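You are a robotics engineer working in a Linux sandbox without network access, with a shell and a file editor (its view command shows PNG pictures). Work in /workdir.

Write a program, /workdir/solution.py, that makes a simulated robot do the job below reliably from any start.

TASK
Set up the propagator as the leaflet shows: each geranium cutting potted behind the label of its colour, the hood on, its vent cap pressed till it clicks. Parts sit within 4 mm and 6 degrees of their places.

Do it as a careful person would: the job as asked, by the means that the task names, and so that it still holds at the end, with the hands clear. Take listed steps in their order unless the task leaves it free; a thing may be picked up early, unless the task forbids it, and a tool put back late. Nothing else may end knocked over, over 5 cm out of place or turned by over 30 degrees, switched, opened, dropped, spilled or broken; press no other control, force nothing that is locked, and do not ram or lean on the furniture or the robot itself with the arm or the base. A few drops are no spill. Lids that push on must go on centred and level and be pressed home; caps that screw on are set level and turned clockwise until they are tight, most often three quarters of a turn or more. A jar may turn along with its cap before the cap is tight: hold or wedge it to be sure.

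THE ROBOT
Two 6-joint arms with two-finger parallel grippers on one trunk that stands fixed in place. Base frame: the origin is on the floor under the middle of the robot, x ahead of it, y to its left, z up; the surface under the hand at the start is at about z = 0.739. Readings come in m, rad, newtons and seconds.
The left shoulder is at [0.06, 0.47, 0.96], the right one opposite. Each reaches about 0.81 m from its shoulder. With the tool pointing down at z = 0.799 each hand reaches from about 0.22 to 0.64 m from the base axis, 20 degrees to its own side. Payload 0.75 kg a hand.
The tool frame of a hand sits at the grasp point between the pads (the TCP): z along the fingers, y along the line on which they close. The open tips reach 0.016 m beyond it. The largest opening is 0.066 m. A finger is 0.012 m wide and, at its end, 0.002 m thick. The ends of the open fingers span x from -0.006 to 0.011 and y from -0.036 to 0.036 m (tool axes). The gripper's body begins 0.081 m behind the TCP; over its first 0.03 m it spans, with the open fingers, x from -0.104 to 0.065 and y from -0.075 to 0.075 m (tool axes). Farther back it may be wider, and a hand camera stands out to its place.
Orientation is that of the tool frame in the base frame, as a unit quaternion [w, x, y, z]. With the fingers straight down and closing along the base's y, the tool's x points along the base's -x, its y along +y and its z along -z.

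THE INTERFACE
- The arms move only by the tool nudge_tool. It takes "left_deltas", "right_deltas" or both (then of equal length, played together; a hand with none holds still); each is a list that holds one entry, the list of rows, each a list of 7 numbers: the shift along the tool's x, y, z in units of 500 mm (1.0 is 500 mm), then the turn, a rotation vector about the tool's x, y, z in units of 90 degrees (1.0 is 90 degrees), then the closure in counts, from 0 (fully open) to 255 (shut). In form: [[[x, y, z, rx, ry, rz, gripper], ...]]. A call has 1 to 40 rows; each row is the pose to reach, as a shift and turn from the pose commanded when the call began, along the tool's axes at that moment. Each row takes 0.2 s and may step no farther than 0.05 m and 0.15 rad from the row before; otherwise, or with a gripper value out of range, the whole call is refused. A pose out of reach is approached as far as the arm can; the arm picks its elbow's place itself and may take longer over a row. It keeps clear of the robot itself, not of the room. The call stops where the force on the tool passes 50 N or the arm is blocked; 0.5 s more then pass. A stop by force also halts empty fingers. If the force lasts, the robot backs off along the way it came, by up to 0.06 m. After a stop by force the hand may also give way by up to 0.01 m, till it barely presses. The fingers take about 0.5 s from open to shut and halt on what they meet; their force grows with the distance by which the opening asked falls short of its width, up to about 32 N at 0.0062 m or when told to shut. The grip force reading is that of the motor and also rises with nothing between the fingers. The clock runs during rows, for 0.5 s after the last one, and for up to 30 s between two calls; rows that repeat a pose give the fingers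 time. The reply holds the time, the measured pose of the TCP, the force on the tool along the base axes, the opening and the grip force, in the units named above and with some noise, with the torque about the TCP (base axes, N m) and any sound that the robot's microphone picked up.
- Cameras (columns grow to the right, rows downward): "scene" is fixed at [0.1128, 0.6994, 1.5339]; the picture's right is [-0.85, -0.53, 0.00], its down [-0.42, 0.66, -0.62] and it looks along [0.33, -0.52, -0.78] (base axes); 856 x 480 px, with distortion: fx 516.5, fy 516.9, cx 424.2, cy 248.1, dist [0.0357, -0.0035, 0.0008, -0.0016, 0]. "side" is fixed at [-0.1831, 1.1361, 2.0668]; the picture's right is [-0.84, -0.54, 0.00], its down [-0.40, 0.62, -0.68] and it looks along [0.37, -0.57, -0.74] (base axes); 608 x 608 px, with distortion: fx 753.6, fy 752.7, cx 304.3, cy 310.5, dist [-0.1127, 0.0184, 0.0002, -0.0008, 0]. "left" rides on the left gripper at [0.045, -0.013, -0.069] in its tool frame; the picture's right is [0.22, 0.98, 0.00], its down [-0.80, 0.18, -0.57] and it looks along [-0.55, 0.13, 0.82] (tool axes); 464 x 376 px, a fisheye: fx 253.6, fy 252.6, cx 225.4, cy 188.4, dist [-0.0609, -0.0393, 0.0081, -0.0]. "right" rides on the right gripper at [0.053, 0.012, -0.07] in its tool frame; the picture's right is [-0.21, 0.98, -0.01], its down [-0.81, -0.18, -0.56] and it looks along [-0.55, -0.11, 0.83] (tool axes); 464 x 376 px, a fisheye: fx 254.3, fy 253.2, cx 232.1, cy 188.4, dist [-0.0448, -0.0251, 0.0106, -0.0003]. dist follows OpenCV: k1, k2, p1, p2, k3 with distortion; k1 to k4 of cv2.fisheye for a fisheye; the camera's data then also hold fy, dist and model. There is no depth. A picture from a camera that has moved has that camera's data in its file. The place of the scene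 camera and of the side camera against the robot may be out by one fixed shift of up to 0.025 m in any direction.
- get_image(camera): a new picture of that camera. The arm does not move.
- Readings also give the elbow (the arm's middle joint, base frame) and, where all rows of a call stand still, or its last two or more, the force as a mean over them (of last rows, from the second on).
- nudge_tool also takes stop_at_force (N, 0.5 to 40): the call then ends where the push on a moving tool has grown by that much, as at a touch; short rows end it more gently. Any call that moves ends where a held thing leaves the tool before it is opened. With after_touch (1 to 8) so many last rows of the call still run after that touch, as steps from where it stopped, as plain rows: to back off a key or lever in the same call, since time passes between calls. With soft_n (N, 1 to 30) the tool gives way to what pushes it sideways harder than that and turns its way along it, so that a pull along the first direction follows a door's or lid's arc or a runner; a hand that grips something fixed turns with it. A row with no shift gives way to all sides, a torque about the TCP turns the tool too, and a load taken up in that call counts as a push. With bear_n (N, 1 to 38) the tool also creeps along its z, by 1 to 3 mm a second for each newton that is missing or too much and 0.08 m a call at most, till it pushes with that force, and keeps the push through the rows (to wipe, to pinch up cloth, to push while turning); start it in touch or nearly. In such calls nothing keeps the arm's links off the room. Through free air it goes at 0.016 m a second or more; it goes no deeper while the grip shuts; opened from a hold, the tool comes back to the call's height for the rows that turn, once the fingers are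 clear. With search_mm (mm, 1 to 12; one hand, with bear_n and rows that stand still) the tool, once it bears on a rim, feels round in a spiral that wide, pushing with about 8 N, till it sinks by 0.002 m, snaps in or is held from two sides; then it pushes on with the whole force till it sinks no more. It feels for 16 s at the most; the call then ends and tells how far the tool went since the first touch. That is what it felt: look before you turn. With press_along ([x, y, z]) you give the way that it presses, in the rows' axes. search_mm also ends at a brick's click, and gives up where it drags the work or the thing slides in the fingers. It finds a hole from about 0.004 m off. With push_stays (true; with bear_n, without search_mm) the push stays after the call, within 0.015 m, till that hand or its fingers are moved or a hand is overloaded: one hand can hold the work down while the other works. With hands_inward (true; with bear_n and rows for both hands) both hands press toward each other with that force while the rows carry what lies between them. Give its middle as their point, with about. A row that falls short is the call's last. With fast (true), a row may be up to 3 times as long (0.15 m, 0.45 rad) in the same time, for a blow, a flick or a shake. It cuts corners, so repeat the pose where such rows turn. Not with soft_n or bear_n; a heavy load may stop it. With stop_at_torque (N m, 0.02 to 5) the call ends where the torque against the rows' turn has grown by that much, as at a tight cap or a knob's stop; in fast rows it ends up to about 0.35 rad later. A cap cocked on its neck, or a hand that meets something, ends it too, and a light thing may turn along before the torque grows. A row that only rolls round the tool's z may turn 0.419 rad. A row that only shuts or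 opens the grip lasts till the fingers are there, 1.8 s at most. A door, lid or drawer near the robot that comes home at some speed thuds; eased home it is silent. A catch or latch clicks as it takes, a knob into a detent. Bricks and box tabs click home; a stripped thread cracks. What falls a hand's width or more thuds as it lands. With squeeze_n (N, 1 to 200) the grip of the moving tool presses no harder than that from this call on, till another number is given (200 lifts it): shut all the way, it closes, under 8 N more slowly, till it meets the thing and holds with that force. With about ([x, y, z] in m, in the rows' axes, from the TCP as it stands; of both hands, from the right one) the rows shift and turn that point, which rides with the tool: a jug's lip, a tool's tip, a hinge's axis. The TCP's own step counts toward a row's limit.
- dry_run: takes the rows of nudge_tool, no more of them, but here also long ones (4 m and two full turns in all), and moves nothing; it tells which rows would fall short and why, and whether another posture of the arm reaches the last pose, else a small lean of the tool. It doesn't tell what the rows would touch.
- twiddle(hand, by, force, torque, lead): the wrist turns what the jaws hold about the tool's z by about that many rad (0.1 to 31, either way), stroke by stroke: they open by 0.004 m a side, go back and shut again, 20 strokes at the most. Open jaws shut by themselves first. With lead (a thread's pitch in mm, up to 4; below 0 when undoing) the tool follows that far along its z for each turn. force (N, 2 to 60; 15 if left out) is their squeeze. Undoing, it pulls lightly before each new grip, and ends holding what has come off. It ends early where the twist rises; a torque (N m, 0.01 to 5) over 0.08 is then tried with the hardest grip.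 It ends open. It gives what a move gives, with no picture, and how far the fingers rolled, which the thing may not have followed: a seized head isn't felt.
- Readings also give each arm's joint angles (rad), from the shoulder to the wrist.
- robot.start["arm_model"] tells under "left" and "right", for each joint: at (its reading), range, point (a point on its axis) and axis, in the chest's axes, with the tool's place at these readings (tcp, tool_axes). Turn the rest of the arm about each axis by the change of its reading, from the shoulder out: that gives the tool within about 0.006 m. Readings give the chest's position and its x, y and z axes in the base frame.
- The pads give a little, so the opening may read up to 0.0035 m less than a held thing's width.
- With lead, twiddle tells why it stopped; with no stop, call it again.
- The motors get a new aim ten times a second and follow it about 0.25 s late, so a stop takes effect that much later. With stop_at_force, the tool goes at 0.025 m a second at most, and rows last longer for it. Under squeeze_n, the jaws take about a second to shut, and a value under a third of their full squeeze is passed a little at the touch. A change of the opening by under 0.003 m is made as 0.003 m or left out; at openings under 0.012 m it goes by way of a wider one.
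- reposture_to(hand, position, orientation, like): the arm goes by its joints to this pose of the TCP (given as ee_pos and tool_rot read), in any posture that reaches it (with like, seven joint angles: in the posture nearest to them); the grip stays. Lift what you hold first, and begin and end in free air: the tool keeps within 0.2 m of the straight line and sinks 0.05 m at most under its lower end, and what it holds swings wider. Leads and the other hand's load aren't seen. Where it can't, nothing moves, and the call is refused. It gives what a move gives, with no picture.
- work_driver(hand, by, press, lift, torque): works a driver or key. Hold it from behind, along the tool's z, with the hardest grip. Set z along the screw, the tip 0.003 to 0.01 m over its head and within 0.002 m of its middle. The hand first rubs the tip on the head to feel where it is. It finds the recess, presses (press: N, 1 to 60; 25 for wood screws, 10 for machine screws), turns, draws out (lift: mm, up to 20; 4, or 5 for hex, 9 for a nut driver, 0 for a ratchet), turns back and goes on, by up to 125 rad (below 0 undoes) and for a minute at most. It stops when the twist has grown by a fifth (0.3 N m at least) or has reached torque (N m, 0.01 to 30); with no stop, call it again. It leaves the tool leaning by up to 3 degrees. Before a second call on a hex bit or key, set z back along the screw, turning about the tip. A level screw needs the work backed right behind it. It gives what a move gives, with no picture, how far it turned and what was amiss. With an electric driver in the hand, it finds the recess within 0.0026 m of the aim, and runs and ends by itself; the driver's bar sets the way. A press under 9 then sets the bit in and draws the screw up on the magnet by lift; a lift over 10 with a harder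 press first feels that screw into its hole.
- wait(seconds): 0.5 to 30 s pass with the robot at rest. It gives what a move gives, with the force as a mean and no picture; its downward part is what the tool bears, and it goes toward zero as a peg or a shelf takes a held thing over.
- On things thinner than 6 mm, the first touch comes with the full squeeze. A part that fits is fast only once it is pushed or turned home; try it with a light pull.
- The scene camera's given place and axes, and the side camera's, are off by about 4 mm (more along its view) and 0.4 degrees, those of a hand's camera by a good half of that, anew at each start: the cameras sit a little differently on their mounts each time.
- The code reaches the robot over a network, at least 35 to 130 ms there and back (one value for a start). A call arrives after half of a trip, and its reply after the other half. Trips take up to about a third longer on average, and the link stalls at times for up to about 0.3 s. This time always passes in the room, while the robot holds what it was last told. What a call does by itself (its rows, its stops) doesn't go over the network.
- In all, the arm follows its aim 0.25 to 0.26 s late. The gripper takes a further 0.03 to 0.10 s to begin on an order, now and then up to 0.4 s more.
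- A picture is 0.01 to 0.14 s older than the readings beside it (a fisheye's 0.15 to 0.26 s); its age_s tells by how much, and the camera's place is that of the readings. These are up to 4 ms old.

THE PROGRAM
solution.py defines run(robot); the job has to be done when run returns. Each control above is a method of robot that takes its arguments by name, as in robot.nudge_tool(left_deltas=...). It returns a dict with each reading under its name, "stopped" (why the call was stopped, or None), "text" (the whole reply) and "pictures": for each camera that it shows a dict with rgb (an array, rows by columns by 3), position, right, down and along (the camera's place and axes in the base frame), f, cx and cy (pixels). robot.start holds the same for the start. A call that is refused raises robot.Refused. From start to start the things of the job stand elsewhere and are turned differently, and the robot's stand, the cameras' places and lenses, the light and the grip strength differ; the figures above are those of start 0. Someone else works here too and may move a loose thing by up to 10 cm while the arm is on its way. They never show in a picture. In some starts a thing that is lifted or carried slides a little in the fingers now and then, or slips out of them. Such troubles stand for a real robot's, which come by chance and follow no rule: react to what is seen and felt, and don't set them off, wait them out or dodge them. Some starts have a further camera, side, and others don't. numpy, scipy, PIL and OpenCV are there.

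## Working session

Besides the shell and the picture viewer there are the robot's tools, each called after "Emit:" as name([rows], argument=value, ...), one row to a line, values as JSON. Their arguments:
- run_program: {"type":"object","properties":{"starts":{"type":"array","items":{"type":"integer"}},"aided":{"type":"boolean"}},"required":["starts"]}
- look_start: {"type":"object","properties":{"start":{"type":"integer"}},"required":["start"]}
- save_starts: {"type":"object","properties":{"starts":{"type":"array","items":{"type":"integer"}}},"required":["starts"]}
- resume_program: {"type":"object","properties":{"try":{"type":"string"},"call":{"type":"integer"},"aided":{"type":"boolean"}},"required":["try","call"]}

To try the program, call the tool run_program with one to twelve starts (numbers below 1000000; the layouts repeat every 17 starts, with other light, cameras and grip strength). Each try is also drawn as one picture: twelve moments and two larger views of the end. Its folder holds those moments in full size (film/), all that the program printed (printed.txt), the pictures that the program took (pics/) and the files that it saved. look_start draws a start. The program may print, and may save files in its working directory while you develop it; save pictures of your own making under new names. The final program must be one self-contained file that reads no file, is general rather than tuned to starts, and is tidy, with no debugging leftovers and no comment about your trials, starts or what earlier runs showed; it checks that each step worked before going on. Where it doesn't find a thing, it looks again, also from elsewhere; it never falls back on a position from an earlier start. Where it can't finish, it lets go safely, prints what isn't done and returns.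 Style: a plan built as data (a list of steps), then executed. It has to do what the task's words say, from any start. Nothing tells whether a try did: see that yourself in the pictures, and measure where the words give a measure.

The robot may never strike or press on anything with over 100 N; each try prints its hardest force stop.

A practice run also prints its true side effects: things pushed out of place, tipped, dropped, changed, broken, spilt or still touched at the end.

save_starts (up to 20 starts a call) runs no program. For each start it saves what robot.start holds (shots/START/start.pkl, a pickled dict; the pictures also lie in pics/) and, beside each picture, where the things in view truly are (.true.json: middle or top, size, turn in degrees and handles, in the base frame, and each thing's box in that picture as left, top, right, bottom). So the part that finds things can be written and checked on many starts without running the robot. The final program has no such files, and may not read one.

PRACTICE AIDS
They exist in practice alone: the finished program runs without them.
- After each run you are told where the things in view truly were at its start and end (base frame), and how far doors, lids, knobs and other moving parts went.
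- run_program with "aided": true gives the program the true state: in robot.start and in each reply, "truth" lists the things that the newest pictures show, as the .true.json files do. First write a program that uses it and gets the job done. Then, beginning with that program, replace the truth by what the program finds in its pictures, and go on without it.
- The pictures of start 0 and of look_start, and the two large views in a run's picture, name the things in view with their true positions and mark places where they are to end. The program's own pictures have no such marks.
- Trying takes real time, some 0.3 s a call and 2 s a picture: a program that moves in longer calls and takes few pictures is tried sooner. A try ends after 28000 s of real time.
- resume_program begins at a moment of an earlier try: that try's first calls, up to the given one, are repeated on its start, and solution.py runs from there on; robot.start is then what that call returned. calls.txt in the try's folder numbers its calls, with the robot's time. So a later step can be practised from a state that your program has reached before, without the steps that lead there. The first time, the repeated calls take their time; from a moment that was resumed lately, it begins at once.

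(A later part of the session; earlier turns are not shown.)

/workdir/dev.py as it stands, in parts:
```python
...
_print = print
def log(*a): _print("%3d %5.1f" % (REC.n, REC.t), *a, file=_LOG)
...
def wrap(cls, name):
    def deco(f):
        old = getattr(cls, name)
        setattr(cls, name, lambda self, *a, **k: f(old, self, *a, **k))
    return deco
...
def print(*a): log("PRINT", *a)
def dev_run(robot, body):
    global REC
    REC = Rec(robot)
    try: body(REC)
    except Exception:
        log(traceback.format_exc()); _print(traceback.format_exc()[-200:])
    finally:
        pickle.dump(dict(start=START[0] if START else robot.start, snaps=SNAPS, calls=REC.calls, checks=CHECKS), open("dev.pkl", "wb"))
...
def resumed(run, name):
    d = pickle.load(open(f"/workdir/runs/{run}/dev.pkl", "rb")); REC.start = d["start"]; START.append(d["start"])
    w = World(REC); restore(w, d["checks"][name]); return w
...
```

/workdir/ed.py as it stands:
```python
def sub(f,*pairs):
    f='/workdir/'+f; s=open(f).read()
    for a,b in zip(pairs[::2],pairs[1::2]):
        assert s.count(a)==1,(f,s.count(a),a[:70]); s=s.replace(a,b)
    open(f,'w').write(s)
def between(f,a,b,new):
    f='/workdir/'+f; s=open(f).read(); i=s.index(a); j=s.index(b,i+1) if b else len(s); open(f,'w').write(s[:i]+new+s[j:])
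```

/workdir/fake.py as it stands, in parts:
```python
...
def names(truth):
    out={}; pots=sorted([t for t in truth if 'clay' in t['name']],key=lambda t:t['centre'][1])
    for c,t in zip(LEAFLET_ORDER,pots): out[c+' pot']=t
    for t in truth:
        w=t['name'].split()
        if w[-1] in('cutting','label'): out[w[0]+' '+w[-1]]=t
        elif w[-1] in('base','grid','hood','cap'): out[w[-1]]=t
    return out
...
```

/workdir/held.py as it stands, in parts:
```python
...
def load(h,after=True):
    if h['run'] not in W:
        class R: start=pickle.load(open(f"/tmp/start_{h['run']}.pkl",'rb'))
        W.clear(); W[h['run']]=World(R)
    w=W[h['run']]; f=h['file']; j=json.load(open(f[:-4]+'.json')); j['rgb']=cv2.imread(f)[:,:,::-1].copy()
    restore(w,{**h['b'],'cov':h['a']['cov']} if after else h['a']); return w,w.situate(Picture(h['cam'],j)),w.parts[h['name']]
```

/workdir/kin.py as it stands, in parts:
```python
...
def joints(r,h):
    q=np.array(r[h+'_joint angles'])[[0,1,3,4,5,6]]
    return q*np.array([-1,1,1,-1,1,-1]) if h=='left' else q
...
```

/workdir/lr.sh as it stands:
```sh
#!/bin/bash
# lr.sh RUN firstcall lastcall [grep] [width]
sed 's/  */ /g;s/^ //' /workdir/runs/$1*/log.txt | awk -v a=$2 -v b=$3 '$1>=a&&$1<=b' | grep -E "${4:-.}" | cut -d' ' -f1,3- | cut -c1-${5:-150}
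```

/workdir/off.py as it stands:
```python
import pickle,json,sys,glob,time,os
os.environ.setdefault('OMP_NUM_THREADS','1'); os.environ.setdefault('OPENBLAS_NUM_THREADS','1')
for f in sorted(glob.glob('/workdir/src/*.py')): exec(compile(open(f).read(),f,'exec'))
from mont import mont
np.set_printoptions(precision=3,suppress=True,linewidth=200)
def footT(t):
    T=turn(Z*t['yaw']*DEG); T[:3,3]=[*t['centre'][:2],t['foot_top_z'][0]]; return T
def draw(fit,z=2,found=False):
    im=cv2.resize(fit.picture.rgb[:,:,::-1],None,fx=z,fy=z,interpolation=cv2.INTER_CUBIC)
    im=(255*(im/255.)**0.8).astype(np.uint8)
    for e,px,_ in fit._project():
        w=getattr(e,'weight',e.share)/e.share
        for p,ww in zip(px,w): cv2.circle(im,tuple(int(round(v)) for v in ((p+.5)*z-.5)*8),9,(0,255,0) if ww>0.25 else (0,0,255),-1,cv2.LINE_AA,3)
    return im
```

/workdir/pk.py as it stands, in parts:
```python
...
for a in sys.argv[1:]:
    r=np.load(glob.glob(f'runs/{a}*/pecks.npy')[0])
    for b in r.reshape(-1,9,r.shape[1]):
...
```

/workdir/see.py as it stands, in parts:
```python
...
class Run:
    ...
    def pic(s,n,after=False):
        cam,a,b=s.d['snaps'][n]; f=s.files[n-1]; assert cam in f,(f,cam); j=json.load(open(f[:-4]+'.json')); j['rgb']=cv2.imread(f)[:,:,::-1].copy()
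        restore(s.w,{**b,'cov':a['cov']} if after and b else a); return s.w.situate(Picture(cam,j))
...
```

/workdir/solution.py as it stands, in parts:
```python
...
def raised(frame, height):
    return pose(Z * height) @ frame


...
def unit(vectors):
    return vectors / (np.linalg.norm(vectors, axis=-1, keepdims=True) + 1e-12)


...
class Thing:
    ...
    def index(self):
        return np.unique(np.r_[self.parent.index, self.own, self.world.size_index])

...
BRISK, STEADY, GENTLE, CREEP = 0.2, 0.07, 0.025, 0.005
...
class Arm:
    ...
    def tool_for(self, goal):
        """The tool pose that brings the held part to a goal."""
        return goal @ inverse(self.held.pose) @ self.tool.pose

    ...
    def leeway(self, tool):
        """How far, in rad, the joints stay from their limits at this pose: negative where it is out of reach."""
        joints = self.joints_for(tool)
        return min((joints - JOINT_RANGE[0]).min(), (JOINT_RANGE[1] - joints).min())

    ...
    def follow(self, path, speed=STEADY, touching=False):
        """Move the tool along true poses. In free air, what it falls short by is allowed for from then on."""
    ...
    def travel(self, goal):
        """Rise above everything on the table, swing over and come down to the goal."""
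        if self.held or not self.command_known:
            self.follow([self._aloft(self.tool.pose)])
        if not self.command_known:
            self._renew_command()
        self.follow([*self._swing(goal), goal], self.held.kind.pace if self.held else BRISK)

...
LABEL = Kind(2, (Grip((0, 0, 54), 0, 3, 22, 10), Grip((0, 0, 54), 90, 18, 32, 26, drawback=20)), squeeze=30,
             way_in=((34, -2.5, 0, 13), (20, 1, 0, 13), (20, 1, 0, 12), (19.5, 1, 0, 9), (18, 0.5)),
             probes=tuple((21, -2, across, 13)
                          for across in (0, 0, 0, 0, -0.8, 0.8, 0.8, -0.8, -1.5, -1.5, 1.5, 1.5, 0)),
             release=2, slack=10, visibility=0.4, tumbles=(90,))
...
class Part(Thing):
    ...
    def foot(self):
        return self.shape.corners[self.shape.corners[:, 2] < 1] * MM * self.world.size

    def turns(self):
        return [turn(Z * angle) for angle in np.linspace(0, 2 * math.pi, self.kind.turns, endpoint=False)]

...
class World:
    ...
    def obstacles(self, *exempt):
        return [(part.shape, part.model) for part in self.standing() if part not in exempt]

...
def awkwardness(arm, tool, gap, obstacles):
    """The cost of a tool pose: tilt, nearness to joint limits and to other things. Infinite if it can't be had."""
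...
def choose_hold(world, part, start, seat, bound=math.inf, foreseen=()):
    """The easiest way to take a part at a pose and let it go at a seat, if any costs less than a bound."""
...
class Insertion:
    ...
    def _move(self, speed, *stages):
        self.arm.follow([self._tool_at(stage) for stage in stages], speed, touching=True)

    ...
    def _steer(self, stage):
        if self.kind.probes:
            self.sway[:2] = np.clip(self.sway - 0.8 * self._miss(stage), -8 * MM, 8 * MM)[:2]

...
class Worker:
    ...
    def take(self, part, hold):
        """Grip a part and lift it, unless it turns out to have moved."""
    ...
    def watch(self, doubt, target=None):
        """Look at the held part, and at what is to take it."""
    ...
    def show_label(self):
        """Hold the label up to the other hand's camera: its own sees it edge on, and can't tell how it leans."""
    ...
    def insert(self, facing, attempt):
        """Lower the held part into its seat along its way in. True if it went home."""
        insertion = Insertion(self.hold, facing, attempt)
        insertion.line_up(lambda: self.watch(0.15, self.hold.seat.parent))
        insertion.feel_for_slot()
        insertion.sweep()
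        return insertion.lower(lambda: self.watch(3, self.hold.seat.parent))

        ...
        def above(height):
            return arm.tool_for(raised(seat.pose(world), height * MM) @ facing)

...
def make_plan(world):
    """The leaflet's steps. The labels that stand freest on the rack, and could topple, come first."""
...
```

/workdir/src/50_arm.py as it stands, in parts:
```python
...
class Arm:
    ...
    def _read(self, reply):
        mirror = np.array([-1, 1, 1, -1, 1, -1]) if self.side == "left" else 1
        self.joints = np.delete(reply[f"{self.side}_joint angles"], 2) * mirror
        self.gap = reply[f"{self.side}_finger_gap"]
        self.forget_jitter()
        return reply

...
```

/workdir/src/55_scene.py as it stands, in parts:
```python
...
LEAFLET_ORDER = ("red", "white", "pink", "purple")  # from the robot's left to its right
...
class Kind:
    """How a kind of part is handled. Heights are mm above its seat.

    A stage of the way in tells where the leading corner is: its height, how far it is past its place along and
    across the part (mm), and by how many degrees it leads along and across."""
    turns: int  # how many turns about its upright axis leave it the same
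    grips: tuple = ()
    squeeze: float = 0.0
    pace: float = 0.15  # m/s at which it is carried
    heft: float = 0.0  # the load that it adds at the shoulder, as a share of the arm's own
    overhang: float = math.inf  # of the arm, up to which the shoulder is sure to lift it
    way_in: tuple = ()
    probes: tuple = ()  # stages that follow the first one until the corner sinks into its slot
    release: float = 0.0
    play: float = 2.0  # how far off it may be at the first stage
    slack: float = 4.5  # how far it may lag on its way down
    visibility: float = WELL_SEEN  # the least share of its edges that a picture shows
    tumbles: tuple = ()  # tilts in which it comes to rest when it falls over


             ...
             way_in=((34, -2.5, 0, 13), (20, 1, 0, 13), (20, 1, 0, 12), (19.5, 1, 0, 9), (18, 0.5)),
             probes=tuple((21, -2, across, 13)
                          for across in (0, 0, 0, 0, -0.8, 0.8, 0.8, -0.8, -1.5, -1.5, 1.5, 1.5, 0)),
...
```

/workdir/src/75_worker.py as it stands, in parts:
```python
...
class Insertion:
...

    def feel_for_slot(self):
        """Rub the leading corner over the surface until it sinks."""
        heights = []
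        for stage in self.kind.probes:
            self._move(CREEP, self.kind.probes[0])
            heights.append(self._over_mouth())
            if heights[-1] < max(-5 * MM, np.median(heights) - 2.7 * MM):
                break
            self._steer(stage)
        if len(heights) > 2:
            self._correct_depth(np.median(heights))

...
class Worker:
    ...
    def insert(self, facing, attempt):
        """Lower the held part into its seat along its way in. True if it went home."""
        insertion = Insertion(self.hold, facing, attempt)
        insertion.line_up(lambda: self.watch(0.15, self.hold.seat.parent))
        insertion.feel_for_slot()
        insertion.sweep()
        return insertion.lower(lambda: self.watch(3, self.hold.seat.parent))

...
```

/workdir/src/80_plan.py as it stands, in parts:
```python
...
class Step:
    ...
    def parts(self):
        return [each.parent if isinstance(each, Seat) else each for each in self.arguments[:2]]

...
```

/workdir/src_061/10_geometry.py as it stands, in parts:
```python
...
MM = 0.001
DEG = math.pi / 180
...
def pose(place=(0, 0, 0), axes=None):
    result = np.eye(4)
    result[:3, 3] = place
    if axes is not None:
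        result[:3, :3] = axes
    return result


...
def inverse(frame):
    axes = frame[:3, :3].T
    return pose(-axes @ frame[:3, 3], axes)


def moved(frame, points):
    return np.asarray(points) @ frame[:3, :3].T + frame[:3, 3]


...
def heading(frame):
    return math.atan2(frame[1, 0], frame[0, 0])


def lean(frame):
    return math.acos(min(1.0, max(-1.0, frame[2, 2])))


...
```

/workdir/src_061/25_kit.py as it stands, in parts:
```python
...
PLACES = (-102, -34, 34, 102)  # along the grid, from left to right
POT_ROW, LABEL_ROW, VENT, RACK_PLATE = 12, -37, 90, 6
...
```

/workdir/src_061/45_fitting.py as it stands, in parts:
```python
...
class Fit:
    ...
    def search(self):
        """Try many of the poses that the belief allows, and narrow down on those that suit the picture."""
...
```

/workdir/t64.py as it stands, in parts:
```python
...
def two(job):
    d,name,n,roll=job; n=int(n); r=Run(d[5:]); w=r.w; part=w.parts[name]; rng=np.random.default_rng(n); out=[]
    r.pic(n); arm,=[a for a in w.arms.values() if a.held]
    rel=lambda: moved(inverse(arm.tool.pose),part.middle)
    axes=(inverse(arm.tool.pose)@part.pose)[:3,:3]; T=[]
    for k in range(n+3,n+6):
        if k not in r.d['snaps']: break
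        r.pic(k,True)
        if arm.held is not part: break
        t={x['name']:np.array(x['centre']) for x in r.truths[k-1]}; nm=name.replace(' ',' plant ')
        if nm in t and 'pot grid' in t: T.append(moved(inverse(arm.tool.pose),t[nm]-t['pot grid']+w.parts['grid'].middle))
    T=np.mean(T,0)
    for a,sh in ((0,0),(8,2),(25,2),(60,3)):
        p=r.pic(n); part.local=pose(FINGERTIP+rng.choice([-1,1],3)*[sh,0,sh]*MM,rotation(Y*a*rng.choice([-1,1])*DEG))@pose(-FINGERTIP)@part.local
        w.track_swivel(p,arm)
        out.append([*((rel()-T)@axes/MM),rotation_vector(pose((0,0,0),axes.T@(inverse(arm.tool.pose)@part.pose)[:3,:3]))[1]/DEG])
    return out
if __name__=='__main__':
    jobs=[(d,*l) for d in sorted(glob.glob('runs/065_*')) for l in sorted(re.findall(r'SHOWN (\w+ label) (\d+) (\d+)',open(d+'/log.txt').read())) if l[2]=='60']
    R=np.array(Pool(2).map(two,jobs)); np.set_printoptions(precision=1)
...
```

```bash
cd /workdir && for r in 056 058 060 064 065 073; do echo $r $(cat runs/${r}_*/log.txt 2>/dev/null | grep -c "INSERT.*label False") / $(cat runs/${r}_*/log.txt 2>/dev/null| grep -c "INSERT.*label"); done
cat > t65.py <<'E'
# per label insert try: error of (label - grid) at the last look before the probes, in grid axes; true offset across
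from see import *
import re
np.set_printoptions(precision=1)
for a in sys.argv[1:]:
  E=[]
  for d in sorted(glob.glob(f'runs/{a}*')):
    r=Run(d[5:]); last=None; L=[]; n=0
    for l in open(d+'/log.txt'):
        m=re.search(r'look#(\d+) . (\w+ label) n\d (\S+)',l)
        if m: L.append([int(m[1]),m[3],0])
        elif 'ADRIFT' in l: x=L.pop()
        elif '  move' in l and L: L[-1][2]+=1
        m=re.search(r'INSERT (\w+ label) (\w+)',l)
        if m:
            k,sup,moves=L[-1]; r.pic(k,True); w=r.w; p=w.parts[m[1]]; g=w.parts['grid']
            t={x['name']:x for x in r.truths[k-1]}; tl=t.get(m[1].replace(' ',' plant '))
            if not tl or 'pot grid' not in t: continue
            e=((p.middle-g.middle)-np.subtract(tl['centre'],t['pot grid']['centre']))@g.pose[:3,:3]/MM
            E.append([*e,moves])
            if m[2]=='False' or moves>13: print(d[5:],l.split()[0],'pic',k,m[1],m[2],sup,'moves',moves,'err',e)
  E=np.array(E); print(a,len(E),'mean',E.mean(0),'sd',E.std(0))
E
python t65.py 060 064 065 073
```

```text
056 6 / 12
058 3 / 12
060 4 / 36
064 2 / 26
065 4 / 28
073 7 / 31
060_start235 361 pic 100 white label False 0.50 moves 17 err [-0.  -0.1  0.1]
060_start235 501 pic 131 pink label False 0.77 moves 17 err [ 2.3  0.1 -0.9]
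060_start238 407 pic 104 white label True 1.00 moves 19 err [-0.6 -0.   1.5]
060_start239 289 pic 76 pink label True 0.60 moves 15 err [0.9 0.1 0. ]
060_start240 477 pic 127 purple label False 0.64 moves 17 err [ 1.3  1.1 -0.9]
060_start241 377 pic 98 purple label False 0.73 moves 17 err [ 2.  -1.  -0.6]
060_start241 406 pic 101 purple label True 0.69 moves 19 err [ 0.4 -0.6  0.2]
060 36 mean [ 0.6 -0.  -0.4 10.8] sd [0.8 0.6 0.8 3.7]
064_start252 316 pic 82 white label False 0.48 moves 17 err [ 0.6 -0.3 -0.7]
064_start269 314 pic 82 white label True 0.64 moves 17 err [-0.3  0.3  0.3]
064_start269 359 pic 91 red label False 0.58 moves 17 err [ 1.3 -0.2 -1.6]
064_start269 385 pic 94 red label True 0.52 moves 19 err [ 0.1  0.9 -0.1]
064_start269 430 pic 103 purple label True 0.56 moves 17 err [ 1.3 -0.3  1.2]
064_start286 440 pic 110 pink label True 0.92 moves 19 err [ 0.6 -0.1 -0.4]
064 26 mean [ 1.   0.2 -0.5 11.2] sd [0.6 0.6 0.8 3.8]
065_start210 295 pic 78 red label False 0.67 moves 9 err [-0.5  0.2  0.9]
065_start210 319 pic 81 red label False 0.54 moves 17 err [-1.5 -0.1  1.5]
065_start228 317 pic 83 white label False 0.35 moves 17 err [ 0.6 -0.1 -0.3]
065_start259 311 pic 81 purple label False 0.32 moves 17 err [0.8 0.2 0.7]
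065_start260 359 pic 90 white label True 0.96 moves 17 err [0.6 0.4 1.8]
065 28 mean [ 0.3  0.1  0.  10.4] sd [0.8 0.4 0.9 3.1]
073_start210 284 pic 76 red label False 0.65 moves 7 err [ 0.1 -0.2 -0.6]
073_start210 363 pic 90 pink label True 0.64 moves 19 err [ 0.2 -0.5  1.4]
073_start210 417 pic 102 white label True 0.88 moves 19 err [0.2 0.4 0. ]
073_start252 458 pic 118 pink label False 0.56 moves 17 err [-0.2 -0.2 -0.2]
073_start252 489 pic 121 pink label False 0.54 moves 17 err [ 1.5 -0.2  0.5]
073_start252 520 pic 124 pink label False 0.54 moves 17 err [ 0.1  0.4 -0. ]
073_start252 552 pic 127 pink label True 0.69 moves 16 err [0.1 0.1 0.5]
073_start270 387 pic 100 red label True 0.59 moves 19 err [-0.4 -0.3 -0.5]
073_start270 477 pic 124 pink label False 0.64 moves 17 err [ 0.3  0.2 -1.1]
073_start271 379 pic 98 purple label False 0.58 moves 14 err [1.2 0.1 0.7]
073_start271 456 pic 113 red label True 0.65 moves 19 err [ 1.6 -1.3  0.2]
073_start275 360 pic 96 pink label False 0.88 moves 17 err [-0.3 -0.2  0.6]
073_start275 389 pic 99 pink label True 0.88 moves 14 err [0.3 0.2 1.2]
073_start275 488 pic 124 red label True 0.62 moves 19 err [ 0.9  1.  -0. ]
073 31 mean [ 0.2 -0.1  0.1 12.3] sd [0.7 0.5 0.7 4.6]
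```

```bash
cd /workdir && cat > t66.py <<'E'
# t66.py RUN endcall... : leading-corner track (grid axes, rel. slot mouth) for the calls of a label try
from see import *
import re
np.set_printoptions(precision=1)
for a in sys.argv[1:]:
    d,k=a.split(':'); k=int(k); r=Run(d); r.pic(k,True); w=r.w; arm,=[x for x in w.arms.values() if x.held]; p=arm.held; g=w.parts['grid']
    idx=[i for i,c in enumerate(r.d['calls']) if c[0]=='get_image']; i0=idx[k-1]
    x=dict(zip(LEAFLET_ORDER,PLACES))[p.name.split()[0]]; S=g.pose@pose(np.array([x,LABEL_ROW,8])*MM*w.size)
    print(a,p.name,'pitch',round(180-lean(arm.tool.pose)/DEG),'joints',arm.joints.round(1)); o=[]
    for c in r.d['calls'][i0-1:idx[k]][:17]:
        if c[0]!='nudge_tool': continue
        arm._read(c[2]); T=inverse(S)@p.pose; f=moved(T,np.array([[-8.9,0,0],[8.9,0,0]])*MM*w.size); q=f[f[:,2].argmin()]/MM
        o.append('%.1f,%.1f,%.1f y%.0f F%.0f'%(*q,(heading(T)/DEG+90)%180-90,c[2][arm.side+'_ft_force'][2]))
    print(' | '.join(o))
E
python t66.py 073_start252:118 073_start252:121 073_start252:124 073_start252:127 073_start270:124 073_start275:96 073_start210:76 073_start271:98 073_start210:90 073_start270:100
```

```text
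073_start252:118 pink label pitch 34 joints [-0.6  0.9  1.1 -0.6  1.1  1.3]
-6.4,0.0,6.2 y0 F3 | -6.1,2.2,0.2 y0 F7 | -6.8,2.5,0.1 y0 F8 | -6.9,1.2,0.3 y-0 F8 | -7.0,0.5,0.2 y-0 F7 | -6.4,-0.1,0.3 y-0 F7 | -6.3,0.4,0.3 y-0 F9 | -6.8,0.1,0.1 y-0 F6 | -6.8,-0.7,0.3 y-0 F7 | -5.5,-1.0,-0.6 y0 F10 | -6.8,1.3,-0.3 y0 F10 | -5.9,1.0,-0.9 y0 F10 | -5.8,0.4,-0.3 y-0 F9 | -6.4,-0.6,-0.6 y-0 F9 | -8.5,-2.9,-0.1 y-1 F7 | -9.2,-1.6,-1.1 y0 F9
073_start252:121 pink label pitch 34 joints [-0.6  0.8  1.1 -0.6  1.1  1.3]
-6.7,-0.6,7.1 y0 F3 | -6.4,0.0,-0.2 y1 F8 | -5.9,0.2,-0.5 y0 F7 | -5.1,1.4,0.0 y1 F9 | -5.5,1.0,0.1 y0 F9 | -5.9,0.6,-0.3 y0 F10 | -5.6,0.1,0.4 y1 F7 | -6.3,-0.3,-0.2 y0 F7 | -6.0,0.3,-0.0 y-0 F7 | -5.3,-1.1,-0.2 y0 F9 | -6.9,-0.3,0.0 y0 F7 | -7.7,-1.5,-0.3 y-0 F8 | -6.9,-0.5,-0.4 y0 F9 | -6.9,0.5,0.1 y0 F9 | -6.8,0.5,-0.6 y0 F12 | -7.3,0.2,-0.6 y0 F9
073_start252:124 pink label pitch 34 joints [-0.6  0.9  1.1 -0.6  1.1  1.3]
-7.2,1.2,7.7 y0 F3 | -4.8,3.0,0.4 y0 F7 | -5.8,2.5,-0.1 y0 F9 | -5.4,-0.1,0.1 y0 F10 | -5.8,0.1,-0.1 y0 F12 | -5.9,-0.5,-0.1 y0 F10 | -6.7,-0.7,-0.0 y0 F11 | -6.8,0.1,-0.6 y0 F11 | -6.4,0.5,0.2 y0 F11 | -7.3,0.0,-0.2 y0 F9 | -7.6,-0.3,-0.4 y-0 F8 | -7.7,-2.1,-0.4 y-0 F10 | -6.8,-0.3,-0.5 y-0 F7 | -6.7,1.2,0.1 y0 F8 | -7.0,1.8,-0.3 y0 F10 | -8.9,1.1,-0.5 y0 F9
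073_start252:127 pink label pitch 34 joints [-0.6  0.8  1.1 -0.7  1.1  1.4]
-5.9,-0.2,5.8 y0 F3 | -6.1,1.5,-3.7 y0 F6 | -6.2,1.5,-3.3 y0 F3 | -6.7,0.5,-4.1 y-0 F5 | -6.8,-0.0,-3.8 y0 F5 | -6.4,-0.1,-3.6 y0 F7 | -6.6,-0.9,-4.0 y0 F6 | -6.7,-0.5,-4.0 y0 F7 | -6.7,-0.4,-4.0 y0 F4 | -6.9,-0.2,-4.1 y-0 F5 | -7.8,-0.7,-5.3 y-1 F1 | -7.2,-1.5,-7.8 y-0 F3 | -7.4,0.1,-8.7 y0 F10 | -9.1,-1.6,-14.7 y-0 F2 | 8.0,-0.4,-13.5 y0 F1 | 10.2,0.6,-18.1 y0 F3
073_start270:124 pink label pitch 33 joints [-0.7  0.6  1.4 -0.6  0.8  1.3]
-6.6,0.3,6.4 y0 F3 | -6.2,2.8,0.0 y1 F10 | -5.7,2.7,0.2 y0 F9 | -7.6,1.1,0.2 y0 F8 | -7.8,0.5,-0.3 y-0 F6 | -7.5,-0.4,-0.3 y-0 F6 | -6.5,1.1,0.2 y-0 F5 | -5.7,1.0,0.6 y0 F4 | -5.3,-1.7,0.0 y-0 F8 | -6.0,-1.6,0.1 y-0 F7 | -5.3,0.8,-0.1 y0 F9 | -5.1,1.7,0.0 y-0 F7 | -6.6,-1.4,0.1 y-1 F7 | -7.1,-2.1,-0.6 y-0 F9 | -6.8,-0.6,0.6 y-0 F8 | -9.2,0.4,0.2 y-0 F8
073_start275:96 pink label pitch 28 joints [-0.6  0.6  1.5 -0.5  0.8  1.2]
-5.9,-1.5,5.0 y0 F3 | -2.8,0.3,-0.1 y-0 F7 | -3.3,0.6,-0.5 y0 F10 | -2.8,0.3,-0.6 y0 F10 | -4.8,-2.0,-0.7 y0 F10 | -4.4,-0.7,0.2 y-0 F12 | -4.8,-1.4,-0.4 y0 F9 | -4.7,0.9,-0.4 y1 F12 | -5.5,0.6,-0.8 y-0 F9 | -6.6,0.1,-0.4 y0 F7 | -7.2,0.7,0.2 y0 F6 | -8.7,-1.4,-0.3 y0 F7 | -7.9,-0.1,-0.4 y0 F7 | -5.4,1.5,0.0 y0 F11 | -6.5,-0.1,-0.5 y-0 F9 | -9.2,0.0,-1.1 y0 F10
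073_start210:76 red label pitch 6 joints [-0.4  0.3  1.9  0.1  1.   0.9]
5.8,-0.7,4.4 y-0 F3 | 6.2,0.5,-1.2 y0 F15 | 6.7,-0.3,-4.6 y-0 F10 | 7.6,0.1,-5.5 y0 F9 | 10.1,0.3,-6.7 y0 F8 | 13.6,1.2,-7.4 y0 F11 | 12.1,1.1,-6.6 y-0 F2 | -5.0,1.9,-3.3 y-0 F8 | -9.1,-2.0,34.1 y-0 F-6 | -9.0,-3.1,112.2 y-1 F-6 | 353.8,-246.8,138.0 y45 F3 | 353.6,-246.9,136.0 y45 F3 | 353.6,-246.9,136.0 y45 F3
073_start271:98 purple label pitch 6 joints [-0.7  0.6  1.4  0.1  1.2  0.8]
5.9,0.6,7.6 y0 F3 | 7.2,2.1,-0.3 y0 F15 | 7.0,1.9,-0.9 y0 F14 | 7.5,0.3,-0.9 y-0 F9 | 7.5,0.3,-0.2 y0 F12 | 6.3,-0.7,-0.8 y-0 F9 | 6.9,-0.6,-0.9 y-0 F10 | 7.7,0.5,-0.2 y0 F12 | 8.0,0.2,-0.2 y0 F8 | 7.1,0.0,-0.7 y0 F7 | 5.9,-2.6,-4.0 y-0 F3 | 6.2,-2.9,-4.5 y0 F6 | 10.7,-0.1,-5.1 y0 F14 | 11.3,0.9,-4.1 y-0 F6 | -4.9,1.0,-1.0 y-0 F8 | 7.1,-1.7,31.2 y0 F-5
073_start210:90 pink label pitch 13 joints [-0.5  0.4  1.8 -0.2  0.8  1. ]
-6.9,0.7,5.5 y-0 F3 | -5.3,2.5,0.4 y0 F14 | -4.8,1.5,0.4 y0 F13 | -5.3,0.7,0.3 y-0 F12 | -6.4,0.3,0.1 y0 F13 | -6.5,0.5,0.1 y-0 F10 | -7.1,0.3,0.0 y-0 F11 | -6.9,-0.5,0.1 y-0 F10 | -6.9,-0.5,0.1 y-0 F10 | -6.8,0.0,0.1 y-0 F12 | -6.4,1.3,0.1 y0 F15 | -6.6,1.2,0.1 y-0 F13 | -6.9,0.4,0.2 y-0 F11 | -7.8,-1.8,0.0 y-0 F11 | -7.7,-0.1,0.3 y-0 F17 | -8.0,-0.9,0.2 y0 F11
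073_start270:100 red label pitch 20 joints [-0.5  0.5  1.7 -0.3  0.8  1.3]
-6.5,0.6,4.6 y-0 F3 | -5.8,1.0,-3.2 y-0 F10 | -6.2,0.7,-3.5 y-0 F7 | -6.5,0.7,-3.6 y0 F10 | -5.9,0.4,-2.7 y0 F10 | -6.1,0.5,-2.8 y0 F9 | -7.0,0.1,-3.0 y0 F8 | -6.2,0.4,-2.8 y-0 F8 | -6.3,-0.1,-2.9 y-0 F7 | -6.7,-1.2,-2.9 y0 F8 | -6.9,-0.2,-3.6 y0 F9 | -6.7,1.4,-3.5 y0 F10 | -6.4,0.2,-3.4 y0 F6 | -6.8,-1.0,-3.5 y-0 F6 | -6.5,-0.3,-3.3 y-0 F10 | -6.7,0.7,-3.4 y0 F11
```

```bash
cd /workdir && cat ex13.py; grep -h "CHECKPOINT seat pink label" runs/073_start252/log.txt runs/073_start270/log.txt runs/073_start275/log.txt
```

```text
STATES = [("055_start228", "seat white label"), ("048_start210", "seat red label"), ("048_start205", "seat purple label"), ("055_start222", "seat white label")]
WAYS, OUT = dict(N=0), []
@wrap(Arm, "follow")
def _(old, a, path, speed=STEADY, **k):
    old(a, path, speed, **k)
    if k and OUT:
        seat = OUT[0]; rel = inverse(seat.pose(a.world)) @ a.held.pose; c = moved(rel, a.held.foot()); c = c[c[:, 2].argsort()[:2]].mean(0) / MM / a.world.size
        OUT.append("%.0f,%.1f,%.0f" % (abs(c[0]) - 8.9 if lean(rel) > .1 else rel[0, 3] / MM, rel[1, 3] / MM, c[2]))
LABEL_LIFTS = (0, 0)
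T = lambda n: [t for t in REC.truth if t["name"] == n][0]
def body(robot):
    def off(s):
        d = pickle.load(open(f"/workdir/runs/{s[0]}/dev.pkl", "rb"))
        return abs(abs(d["checks"][s[1]]["arms"]["left"]["joints"]) - abs(np.delete(robot.r.start["left_joint angles"], 2))).sum()
    RUN, STEP = min(STATES, key=off)
    w = resumed(RUN, STEP); w.tabletop = np.array([[0, 0, 1]])
    for a in w.arms.values(): a._read(robot.r.start)
    k = Worker(w); plan = make_plan(w); names = list(map(str, plan)); part, seat = plan[names.index(STEP)].arguments
    while not k.hold: k.take(part, choose_hold(w, part, part.pose, seat))
    arm = k.hold.arm; above = lambda h, f: arm.tool_for(raised(seat.pose(w), h * MM) @ f); obstacles = w.obstacles(part, seat.parent)
    f = min(part.turns(), key=lambda f: (awkwardness(arm, above(2, f), 0.01, obstacles), -arm.leeway(above(2, f))))
    arm.travel(above(62, f)); res = {}
    for i in range(12):
        for name, way in WAYS.items():
            k.sight_label(f); arm.follow([above(62, f)]); k.watch(3, seat.parent); OUT[:] = [seat]
            ok = k.insert(f, i); log('TRY', int(ok), *OUT[1:]); res[name] = res.get(name, "") + "01"[ok]
            arm.follow([raised(arm.tool.pose, 0.03), above(62, f)])
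    _print(RUN, res)
def run(robot): dev_run(robot, body)
416 784.0 === CHECKPOINT seat pink label
436 795.9 === CHECKPOINT seat pink label
317 603.0 === CHECKPOINT seat pink label
```

```bash
cd /workdir && cat > ex18.py <<'E'
STATES = [("073_start252", "seat pink label"), ("073_start270", "seat pink label"), ("073_start275", "seat pink label"), ("073_start210", "seat red label")]
P = lambda h, *ys: tuple((h, -2, y, 13) for y in ys)
WAYS, OUT = dict(A=LABEL.probes, B=P(21, 0, 0, -1, -1, -2.5, -2.5, -2.5, 1, 1, 2.5, 2.5, 0, 0)), []
@wrap(Arm, "follow")
def _(old, a, path, speed=STEADY, **k):
    old(a, path, speed, **k)
    if k and OUT:
        seat = OUT[0]; rel = inverse(seat.pose(a.world)) @ a.held.pose; c = moved(rel, a.held.foot()); c = c[c[:, 2].argsort()[:2]].mean(0) / MM / a.world.size
        OUT.append("%.0f,%.1f,%.0f" % (abs(c[0]) - 8.9 if lean(rel) > .1 else rel[0, 3] / MM, rel[1, 3] / MM, c[2] - 28))
def body(robot):
    def off(s):
        d = pickle.load(open(f"/workdir/runs/{s[0]}/dev.pkl", "rb"))
        return abs(abs(d["checks"][s[1]]["arms"]["left"]["joints"]) - abs(np.delete(robot.r.start["left_joint angles"], 2))).sum()
    RUN, STEP = min(STATES, key=off)
    w = resumed(RUN, STEP); w.tabletop = np.array([[0, 0, 1]])
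    for a in w.arms.values(): a._read(robot.r.start)
    k = Worker(w); plan = make_plan(w); names = list(map(str, plan)); part, seat = plan[names.index(STEP)].arguments
    while not k.hold: k.take(part, choose_hold(w, part, part.pose, seat))
    arm = k.hold.arm; above = lambda h, f: arm.tool_for(raised(seat.pose(w), h * MM) @ f); obstacles = w.obstacles(part, seat.parent)
    f = min(part.turns(), key=lambda f: (awkwardness(arm, above(2, f), 0.01, obstacles), -arm.leeway(above(2, f))))
    res = {}
    for i in range(8):
        for name, way in WAYS.items():
            object.__setattr__(LABEL, "probes", way)
            k.show_label(); arm.travel(above(64, f)); k.watch(3, seat.parent); OUT[:] = [seat]
            ok = k.insert(f, 0); log('TRY', name, int(ok), *OUT[1:]); res[name] = res.get(name, "") + " %s%d" % ("-+"[ok], len(OUT) - 1)
            arm.follow([raised(arm.tool.pose, 0.03), above(64, f)])
    _print(RUN, res)
def run(robot): dev_run(robot, body)
E
cat src/*.py dev.py ex18.py > solution.py; grep -h "CHECKPOINT seat red label" runs/073_start210/log.txt
```

```text
252 457.0 === CHECKPOINT seat red label
```

Emit:
resume_program(try="073_start252", call=416, aided=true)

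```text
start 252: the program ran to its end; ended at 1931 s after 476 calls; force stops 0; side effects: cut label2 is still touched; picture: runs/074_start252/film.png
truly, at the start (base frame, m): propagator base middle [0.539, 0.075, 0.765], turned -95.0 degrees; pot grid middle [0.385, 0.098, 0.746], turned -97.0 degrees; clay pot middle [0.366, 0.317, 0.767], turned -80.0 degrees; red geranium cutting middle [0.498, -0.181, 0.791], turned -86.0 degrees; red plant label middle [0.621, 0.424, 0.777], turned -121.0 degrees; clay pot middle [0.422, 0.484, 0.767], turned -57.0 degrees; white geranium cutting middle [0.329, -0.115, 0.791], turned -112.0 degrees; white plant label middle [0.608, 0.365, 0.777], turned 74.0 degrees; clay pot middle [0.495, 0.292, 0.767], turned -91.0 degrees; pink geranium cutting middle [0.449, -0.115, 0.791], turned -119.0 degrees; pink plant label middle [0.559, 0.303, 0.777], turned -95.0 degrees; clay pot middle [0.517, 0.365, 0.767], turned -97.0 degrees; purple geranium cutting middle [0.379, -0.169, 0.791], turned -97.0 degrees; purple plant label middle [0.595, 0.337, 0.777], turned 77.0 degrees; clear hood middle [0.708, 0.061, 0.798], turned -100.0 degrees; vent cap middle [0.556, -0.212, 0.751], turned -136.0 degrees
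truly, at the end (base frame, m): propagator base middle [0.516, 0.076, 0.765], turned -99.0 degrees; pot grid middle [0.515, 0.076, 0.773], turned -99.0 degrees; clay pot middle [0.533, 0.107, 0.775], turned 44.0 degrees; red geranium cutting middle [0.541, 0.173, 0.803], turned -104.0 degrees; red plant label middle [0.497, 0.18, 0.78], turned 81.0 degrees; clay pot middle [0.545, 0.172, 0.775], turned 67.0 degrees; white geranium cutting middle [0.535, 0.108, 0.803], turned -147.0 degrees; white plant label middle [0.486, 0.115, 0.78], turned -99.0 degrees; clay pot middle [0.523, 0.041, 0.775], turned -86.0 degrees; pink geranium cutting middle [0.524, 0.039, 0.803], turned 161.0 degrees; pink plant label middle [0.477, 0.046, 0.842], turned -98.0 degrees; clay pot middle [0.512, -0.025, 0.775], turned -59.0 degrees; purple geranium cutting middle [0.511, -0.027, 0.803], turned 165.0 degrees; purple plant label middle [0.464, -0.017, 0.78], turned 81.0 degrees; clear hood middle [0.708, 0.061, 0.798], turned -100.0 degrees; vent cap middle [0.556, -0.212, 0.751], turned -136.0 degrees
073_start252 {'A': ' +17 +9 +13 +11 -18 +14 +8 +16', 'B': ' -18 -18 +17 -19 -18 +13 +11 +8'}
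```

Emit:
resume_program(try="073_start275", call=317, aided=true)

```text
start 275: the program ran to its end; ended at 1808 s after 480 calls; force stops 0; side effects: cut label2 is still touched; picture: runs/075_start275/film.png
truly, at the start (base frame, m): propagator base middle [0.501, 0.128, 0.769], turned -86.0 degrees; pot grid middle [0.356, 0.111, 0.75], turned -91.0 degrees; clay pot middle [0.33, 0.309, 0.772], turned -77.0 degrees; red geranium cutting middle [0.485, -0.154, 0.795], turned -123.0 degrees; red plant label middle [0.605, 0.401, 0.782], turned -133.0 degrees; clay pot middle [0.325, 0.464, 0.772], turned -55.0 degrees; white geranium cutting middle [0.424, -0.177, 0.795], turned -61.0 degrees; white plant label middle [0.535, 0.327, 0.782], turned 51.0 degrees; clay pot middle [0.459, 0.365, 0.772], turned -165.0 degrees; pink geranium cutting middle [0.434, -0.094, 0.795], turned -73.0 degrees; pink plant label middle [0.556, 0.372, 0.782], turned -123.0 degrees; clay pot middle [0.43, 0.452, 0.772], turned -85.0 degrees; purple geranium cutting middle [0.344, -0.085, 0.795], turned -105.0 degrees; purple plant label middle [0.627, 0.437, 0.782], turned 62.0 degrees; clear hood middle [0.652, 0.111, 0.802], turned -86.0 degrees; vent cap middle [0.632, -0.142, 0.755], turned -84.0 degrees
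truly, at the end (base frame, m): propagator base middle [0.483, 0.116, 0.769], turned -90.0 degrees; pot grid middle [0.483, 0.115, 0.778], turned -90.0 degrees; clay pot middle [0.495, 0.149, 0.779], turned -136.0 degrees; red geranium cutting middle [0.493, 0.217, 0.807], turned 179.0 degrees; red plant label middle [0.605, 0.401, 0.782], turned -133.0 degrees; clay pot middle [0.495, 0.017, 0.779], turned 39.0 degrees; white geranium cutting middle [0.492, 0.15, 0.807], turned -61.0 degrees; white plant label middle [0.535, 0.327, 0.782], turned 51.0 degrees; clay pot middle [0.495, 0.215, 0.779], turned 154.0 degrees; pink geranium cutting middle [0.493, 0.085, 0.807], turned 20.0 degrees; pink plant label middle [0.448, 0.081, 0.848], turned 90.0 degrees; clay pot middle [0.495, 0.083, 0.779], turned -83.0 degrees; purple geranium cutting middle [0.498, 0.016, 0.807], turned -73.0 degrees; purple plant label middle [0.627, 0.437, 0.782], turned 62.0 degrees; clear hood middle [0.652, 0.111, 0.802], turned -86.0 degrees; vent cap middle [0.632, -0.142, 0.755], turned -84.0 degrees
073_start275 {'A': ' -18 -18 -18 -18 +21 -18 +10 -20', 'B': ' +16 -18 +8 +13 -18 -18 -18 +9'}
```

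```bash
cd /workdir; for r in 074 075; do grep -h TRY runs/${r}_*/log.txt | awk '{printf "%s %s ", $4,$5; for(i=6;i<=10;i++) printf "%s ", $i; print ""}' | paste - - ; done; ./lr.sh 075 14 24 . 140
```

```text
A 1 -2,-0.8,5 -2,1.1,-4 -2,1.2,-5 -2,1.2,-4 -2,-0.9,-5 	B 0 -1,0.7,8 -3,2.1,1 -3,2.2,1 -3,2.2,0 -3,1.8,2 
A 1 -2,-0.7,5 -3,3.0,-0 -1,0.1,-6 0,-1.6,-8 1,-1.2,-8 	B 0 -2,1.7,9 -4,3.0,-0 -4,0.8,-0 -3,1.3,-0 -2,0.5,-0 
A 1 -2,-0.8,6 -3,0.0,-4 -3,0.7,-3 -3,0.2,-4 -3,0.2,-4 	B 1 -3,0.1,4 -3,1.8,-3 -2,0.7,-3 -2,1.3,-3 -2,1.2,-3 
A 1 -2,-0.1,4 -2,1.1,-3 -3,1.0,-2 -2,0.7,-3 -1,-0.4,-7 	B 0 -5,0.6,12 -2,0.2,8 -2,2.3,1 -3,2.1,2 -3,1.4,2 
A 0 -3,1.7,10 -3,2.2,1 -3,1.1,0 -3,1.0,0 -3,0.3,1 	B 0 -3,0.7,10 -4,2.7,-0 -3,0.9,-1 -1,0.2,-1 -2,0.4,-1 
A 1 -2,-0.6,6 -2,-0.5,-4 -2,0.3,-4 -3,1.0,-3 -1,0.8,-5 	B 1 -3,0.2,6 -3,-0.5,-3 -2,0.8,-3 -3,1.0,-3 -3,1.1,-3 
A 1 -2,0.2,7 -0,0.0,-7 -0,0.2,-8 1,-1.0,-8 2,-0.4,-10 	B 1 -3,-0.4,8 -2,0.5,-3 -2,0.9,-3 -3,1.2,-4 -1,-1.1,-6 
A 1 -2,-0.3,9 -2,1.1,-3 -2,1.7,-3 -3,1.1,-3 -2,0.5,-3 	B 1 -2,0.3,8 -0,-0.9,-7 -1,0.6,-7 1,-0.3,-8 2,-1.0,-10 
A 0 -2,-0.7,5 -3,-0.8,-0 -3,0.4,-0 -3,1.7,-0 -3,1.3,-0 	B 1 -3,1.5,5 -5,2.6,-0 -4,1.9,-1 -2,1.5,0 -1,2.2,1 
A 0 -1,-1.3,5 -3,0.0,0 -3,0.4,-0 -4,0.9,1 -3,-0.3,-0 	B 0 -1,0.7,6 -4,3.8,1 -4,0.8,1 -4,-0.1,0 -3,-0.2,1 
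A 0 -2,0.6,3 -4,3.6,-0 -4,3.9,0 -1,-0.5,-0 -2,-0.3,0 	B 1 -2,-0.8,5 -2,0.3,-8 -0,0.9,-7 0,-1.0,-10 2,-0.9,-11 
A 0 -2,-1.4,4 -4,-0.8,-0 -5,1.0,-0 -5,0.2,-0 -3,1.0,0 	B 1 -3,1.8,8 -3,-0.6,-4 -3,1.1,-4 -3,0.9,-4 -2,-0.3,-4 
A 1 -3,2.4,4 -4,0.7,7 -7,2.1,0 0,-1.4,-3 -2,0.9,-1 	B 0 -1,1.2,6 -3,3.1,1 -3,2.4,1 -2,0.8,1 -1,0.3,1 
A 0 -1,-1.1,7 -3,3.0,-0 -3,1.5,0 -3,1.9,0 -1,-0.8,-0 	B 0 -2,0.8,6 -4,2.3,-0 -3,1.2,0 -2,1.4,1 -2,2.0,1 
A 1 -4,0.9,6 -4,1.8,-4 -4,1.8,-4 0,-0.1,-6 2,1.0,-7 	B 0 -2,0.7,5 -4,2.0,1 -3,0.9,1 -3,1.0,2 -2,0.6,1 
A 0 0,0.7,5 -2,-2.1,6 -2,1.5,7 -2,2.1,1 -3,3.3,0 	B 1 -4,0.2,7 -3,1.2,-4 -1,0.8,-6 -1,-0.1,-7 0,-0.7,-9 
14 look#4 l pink label n1 1.00 err[ 0.3 -5.1 3.1] yaw0 tilt 0/0
15 move l [550.5 372.3 197. ] miss [-0.6 0.6 -0.9 0.2 -0.1 -0. ] F [-0.5 -0.6 -4.5]
16 move l [280. 0. 195.] miss [ 2.3 -2.8 2.8 -0.3 -0.8 -0.4] F [ 1.1 -0.8 3.5]
18 move r [190.9 -50.8 281.1] miss [-2. 0.1 -4.2 -0.4 0.3 -0.4] F [ -3.4 -10.9 -5.6]
19 look#5 r left finger n1 0.71 
19 look#5 r pink label n1 0.97 err[-1.1 -5.8 3.3] yaw-0 tilt 64/64
19 SWIVEL pink label [-0.5 0.5 0.3] err[-1.1 -5.8 3.3] yaw-0 tilt 64/64
21 move r [ 310. -669.9 251.1] miss [-0.1 -0.5 4.3 -0.4 -0.2 0.1] F [ 6.8 -5.2 3.8]
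22 move l [282.2 -2.8 197.7] miss [-1. -0.6 -0.4 -0.1 0.1 -0.1] F [-4.2 3.6 1.7]
23 move l [466.6 85.9 119.3] miss [ 0.4 0.4 3. -0.2 0. 0.2] F [ 2.5 -1.9 3.3]
24 look#6 l base n4 0.96 err[ 1.1 -6.2 2.8] yaw-0 tilt 0/0
24 look#6 l pink label n1 1.00 err[-0.2 -6.1 4.1] yaw-0 tilt 0/1
```

```bash
cd /workdir && python - <<'E'
from ed import sub
sub('ex18.py','''WAYS, OUT = dict(A=LABEL.probes, B=P(21, 0, 0, -1, -1, -2.5, -2.5, -2.5, 1, 1, 2.5, 2.5, 0, 0)), []
''','''WAYS, OUT, WAY = dict(C=LABEL.probes, D=LABEL.probes), [], []
@wrap(Insertion, "feel_for_slot")
def _(old, s):
    if WAY[0] == "C":
        for height in (32, 30, 28, 26, 24):
            stage = (height, -2, 0, 13); s._move(CREEP, stage); s._steer(stage)
    if WAY[0] == "D":
        s.sway[:2] = unit((s.arm.shoulder - s.part.pose)[:2, 3]) * 1.4 * MM
    old(s)
''','''object.__setattr__(LABEL, "probes", way)''','''object.__setattr__(LABEL, "probes", way); WAY[:] = [name]''')
E
cat src/*.py dev.py ex18.py > solution.py
```

```text
(no output)
```

Emit:
resume_program(try="073_start252", call=416, aided=true)

```text
start 252: the program ran to its end; ended at 1735 s after 456 calls; force stops 0; side effects: cut label2 is still touched; picture: runs/076_start252/film.png
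truly, at the start (base frame, m): propagator base middle [0.539, 0.075, 0.765], turned -95.0 degrees; pot grid middle [0.385, 0.098, 0.746], turned -97.0 degrees; clay pot middle [0.366, 0.317, 0.767], turned -80.0 degrees; red geranium cutting middle [0.498, -0.181, 0.791], turned -86.0 degrees; red plant label middle [0.621, 0.424, 0.777], turned -121.0 degrees; clay pot middle [0.422, 0.484, 0.767], turned -57.0 degrees; white geranium cutting middle [0.329, -0.115, 0.791], turned -112.0 degrees; white plant label middle [0.608, 0.365, 0.777], turned 74.0 degrees; clay pot middle [0.495, 0.292, 0.767], turned -91.0 degrees; pink geranium cutting middle [0.449, -0.115, 0.791], turned -119.0 degrees; pink plant label middle [0.559, 0.303, 0.777], turned -95.0 degrees; clay pot middle [0.517, 0.365, 0.767], turned -97.0 degrees; purple geranium cutting middle [0.379, -0.169, 0.791], turned -97.0 degrees; purple plant label middle [0.595, 0.337, 0.777], turned 77.0 degrees; clear hood middle [0.708, 0.061, 0.798], turned -100.0 degrees; vent cap middle [0.556, -0.212, 0.751], turned -136.0 degrees
truly, at the end (base frame, m): propagator base middle [0.523, 0.085, 0.765], turned -99.0 degrees; pot grid middle [0.522, 0.085, 0.773], turned -99.0 degrees; clay pot middle [0.54, 0.116, 0.775], turned 45.0 degrees; red geranium cutting middle [0.547, 0.182, 0.803], turned -104.0 degrees; red plant label middle [0.502, 0.189, 0.78], turned 81.0 degrees; clay pot middle [0.55, 0.182, 0.775], turned 67.0 degrees; white geranium cutting middle [0.542, 0.116, 0.803], turned -147.0 degrees; white plant label middle [0.492, 0.123, 0.78], turned -99.0 degrees; clay pot middle [0.53, 0.05, 0.775], turned -85.0 degrees; pink geranium cutting middle [0.531, 0.048, 0.803], turned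 162.0 degrees; pink plant label middle [0.482, 0.056, 0.838], turned -98.0 degrees; clay pot middle [0.52, -0.016, 0.775], turned -58.0 degrees; purple geranium cutting middle [0.519, -0.018, 0.803], turned 166.0 degrees; purple plant label middle [0.472, -0.009, 0.78], turned 81.0 degrees; clear hood middle [0.708, 0.061, 0.798], turned -100.0 degrees; vent cap middle [0.556, -0.212, 0.751], turned -136.0 degrees
073_start252 {'C': ' +13 +20 +13 +20 +18 +13 +17 +14', 'D': ' +8 +8 +9 +8 +9 +8 -18 +9'}
```

Emit:
resume_program(try="073_start275", call=317, aided=true)

```text
start 275: the program ran to its end; ended at 1677 s after 476 calls; force stops 0; side effects: cut label2 is still touched; picture: runs/077_start275/film.png
truly, at the start (base frame, m): propagator base middle [0.501, 0.128, 0.769], turned -86.0 degrees; pot grid middle [0.356, 0.111, 0.75], turned -91.0 degrees; clay pot middle [0.33, 0.309, 0.772], turned -77.0 degrees; red geranium cutting middle [0.485, -0.154, 0.795], turned -123.0 degrees; red plant label middle [0.605, 0.401, 0.782], turned -133.0 degrees; clay pot middle [0.325, 0.464, 0.772], turned -55.0 degrees; white geranium cutting middle [0.424, -0.177, 0.795], turned -61.0 degrees; white plant label middle [0.535, 0.327, 0.782], turned 51.0 degrees; clay pot middle [0.459, 0.365, 0.772], turned -165.0 degrees; pink geranium cutting middle [0.434, -0.094, 0.795], turned -73.0 degrees; pink plant label middle [0.556, 0.372, 0.782], turned -123.0 degrees; clay pot middle [0.43, 0.452, 0.772], turned -85.0 degrees; purple geranium cutting middle [0.344, -0.085, 0.795], turned -105.0 degrees; purple plant label middle [0.627, 0.437, 0.782], turned 62.0 degrees; clear hood middle [0.652, 0.111, 0.802], turned -86.0 degrees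; vent cap middle [0.632, -0.142, 0.755], turned -84.0 degrees
truly, at the end (base frame, m): propagator base middle [0.472, 0.135, 0.769], turned -92.0 degrees; pot grid middle [0.471, 0.136, 0.778], turned -92.0 degrees; clay pot middle [0.485, 0.168, 0.779], turned -138.0 degrees; red geranium cutting middle [0.485, 0.236, 0.807], turned 177.0 degrees; red plant label middle [0.605, 0.401, 0.782], turned -133.0 degrees; clay pot middle [0.481, 0.036, 0.779], turned 38.0 degrees; white geranium cutting middle [0.482, 0.169, 0.807], turned -62.0 degrees; white plant label middle [0.535, 0.327, 0.782], turned 51.0 degrees; clay pot middle [0.486, 0.234, 0.779], turned 152.0 degrees; pink geranium cutting middle [0.481, 0.103, 0.807], turned 19.0 degrees; pink plant label middle [0.436, 0.103, 0.844], turned 89.0 degrees; clay pot middle [0.483, 0.102, 0.779], turned -84.0 degrees; purple geranium cutting middle [0.484, 0.035, 0.807], turned -74.0 degrees; purple plant label middle [0.627, 0.437, 0.782], turned 62.0 degrees; clear hood middle [0.652, 0.111, 0.802], turned -86.0 degrees; vent cap middle [0.632, -0.142, 0.755], turned -84.0 degrees
073_start275 {'C': ' +19 +15 +17 +15 +14 +13 +13 +13', 'D': ' -18 -18 -18 -18 +15 +8 +11 +17'}
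```

```bash
cd /workdir && python - <<'E'
from ed import sub
sub('src/55_scene.py','''    probes: tuple = ()  # stages that follow the first one until the corner sinks into its slot
''','''    landing: tuple = ()  # stages that follow the first one and bring the corner down on its slot
    probes: tuple = ()  # stages that follow those until the corner sinks in
''','''             probes=tuple(''','''             landing=tuple((height, -2, 0, 13) for height in (32, 30, 28, 26, 24)),
             probes=tuple(''')
sub('src/75_worker.py','''    def feel_for_slot(self):
''','''    def land(self):
        """Come down by small steps and correct each: the joints stick and slip, and would let the corner stray."""
        for stage in self.kind.landing:
            self._move(CREEP, stage)
            self._steer(stage)

    def feel_for_slot(self):
''','''        insertion.feel_for_slot()
''','''        insertion.land()
        insertion.feel_for_slot()
''')
s=open('ex18.py').read()
a=s.index('WAYS, OUT, WAY'); b=s.index('@wrap(Arm, "follow")')
s=s[:a]+'WAYS, OUT, WAY = dict(N=LABEL.probes), [], []\n'+s[b:]
s=s.replace('range(8)','range(12)').replace('k.insert(f, 0)','k.insert(f, i)')
open('ex18.py','w').write(s)
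E
cat src/*.py dev.py ex18.py > solution.py
```

```text
(no output)
```

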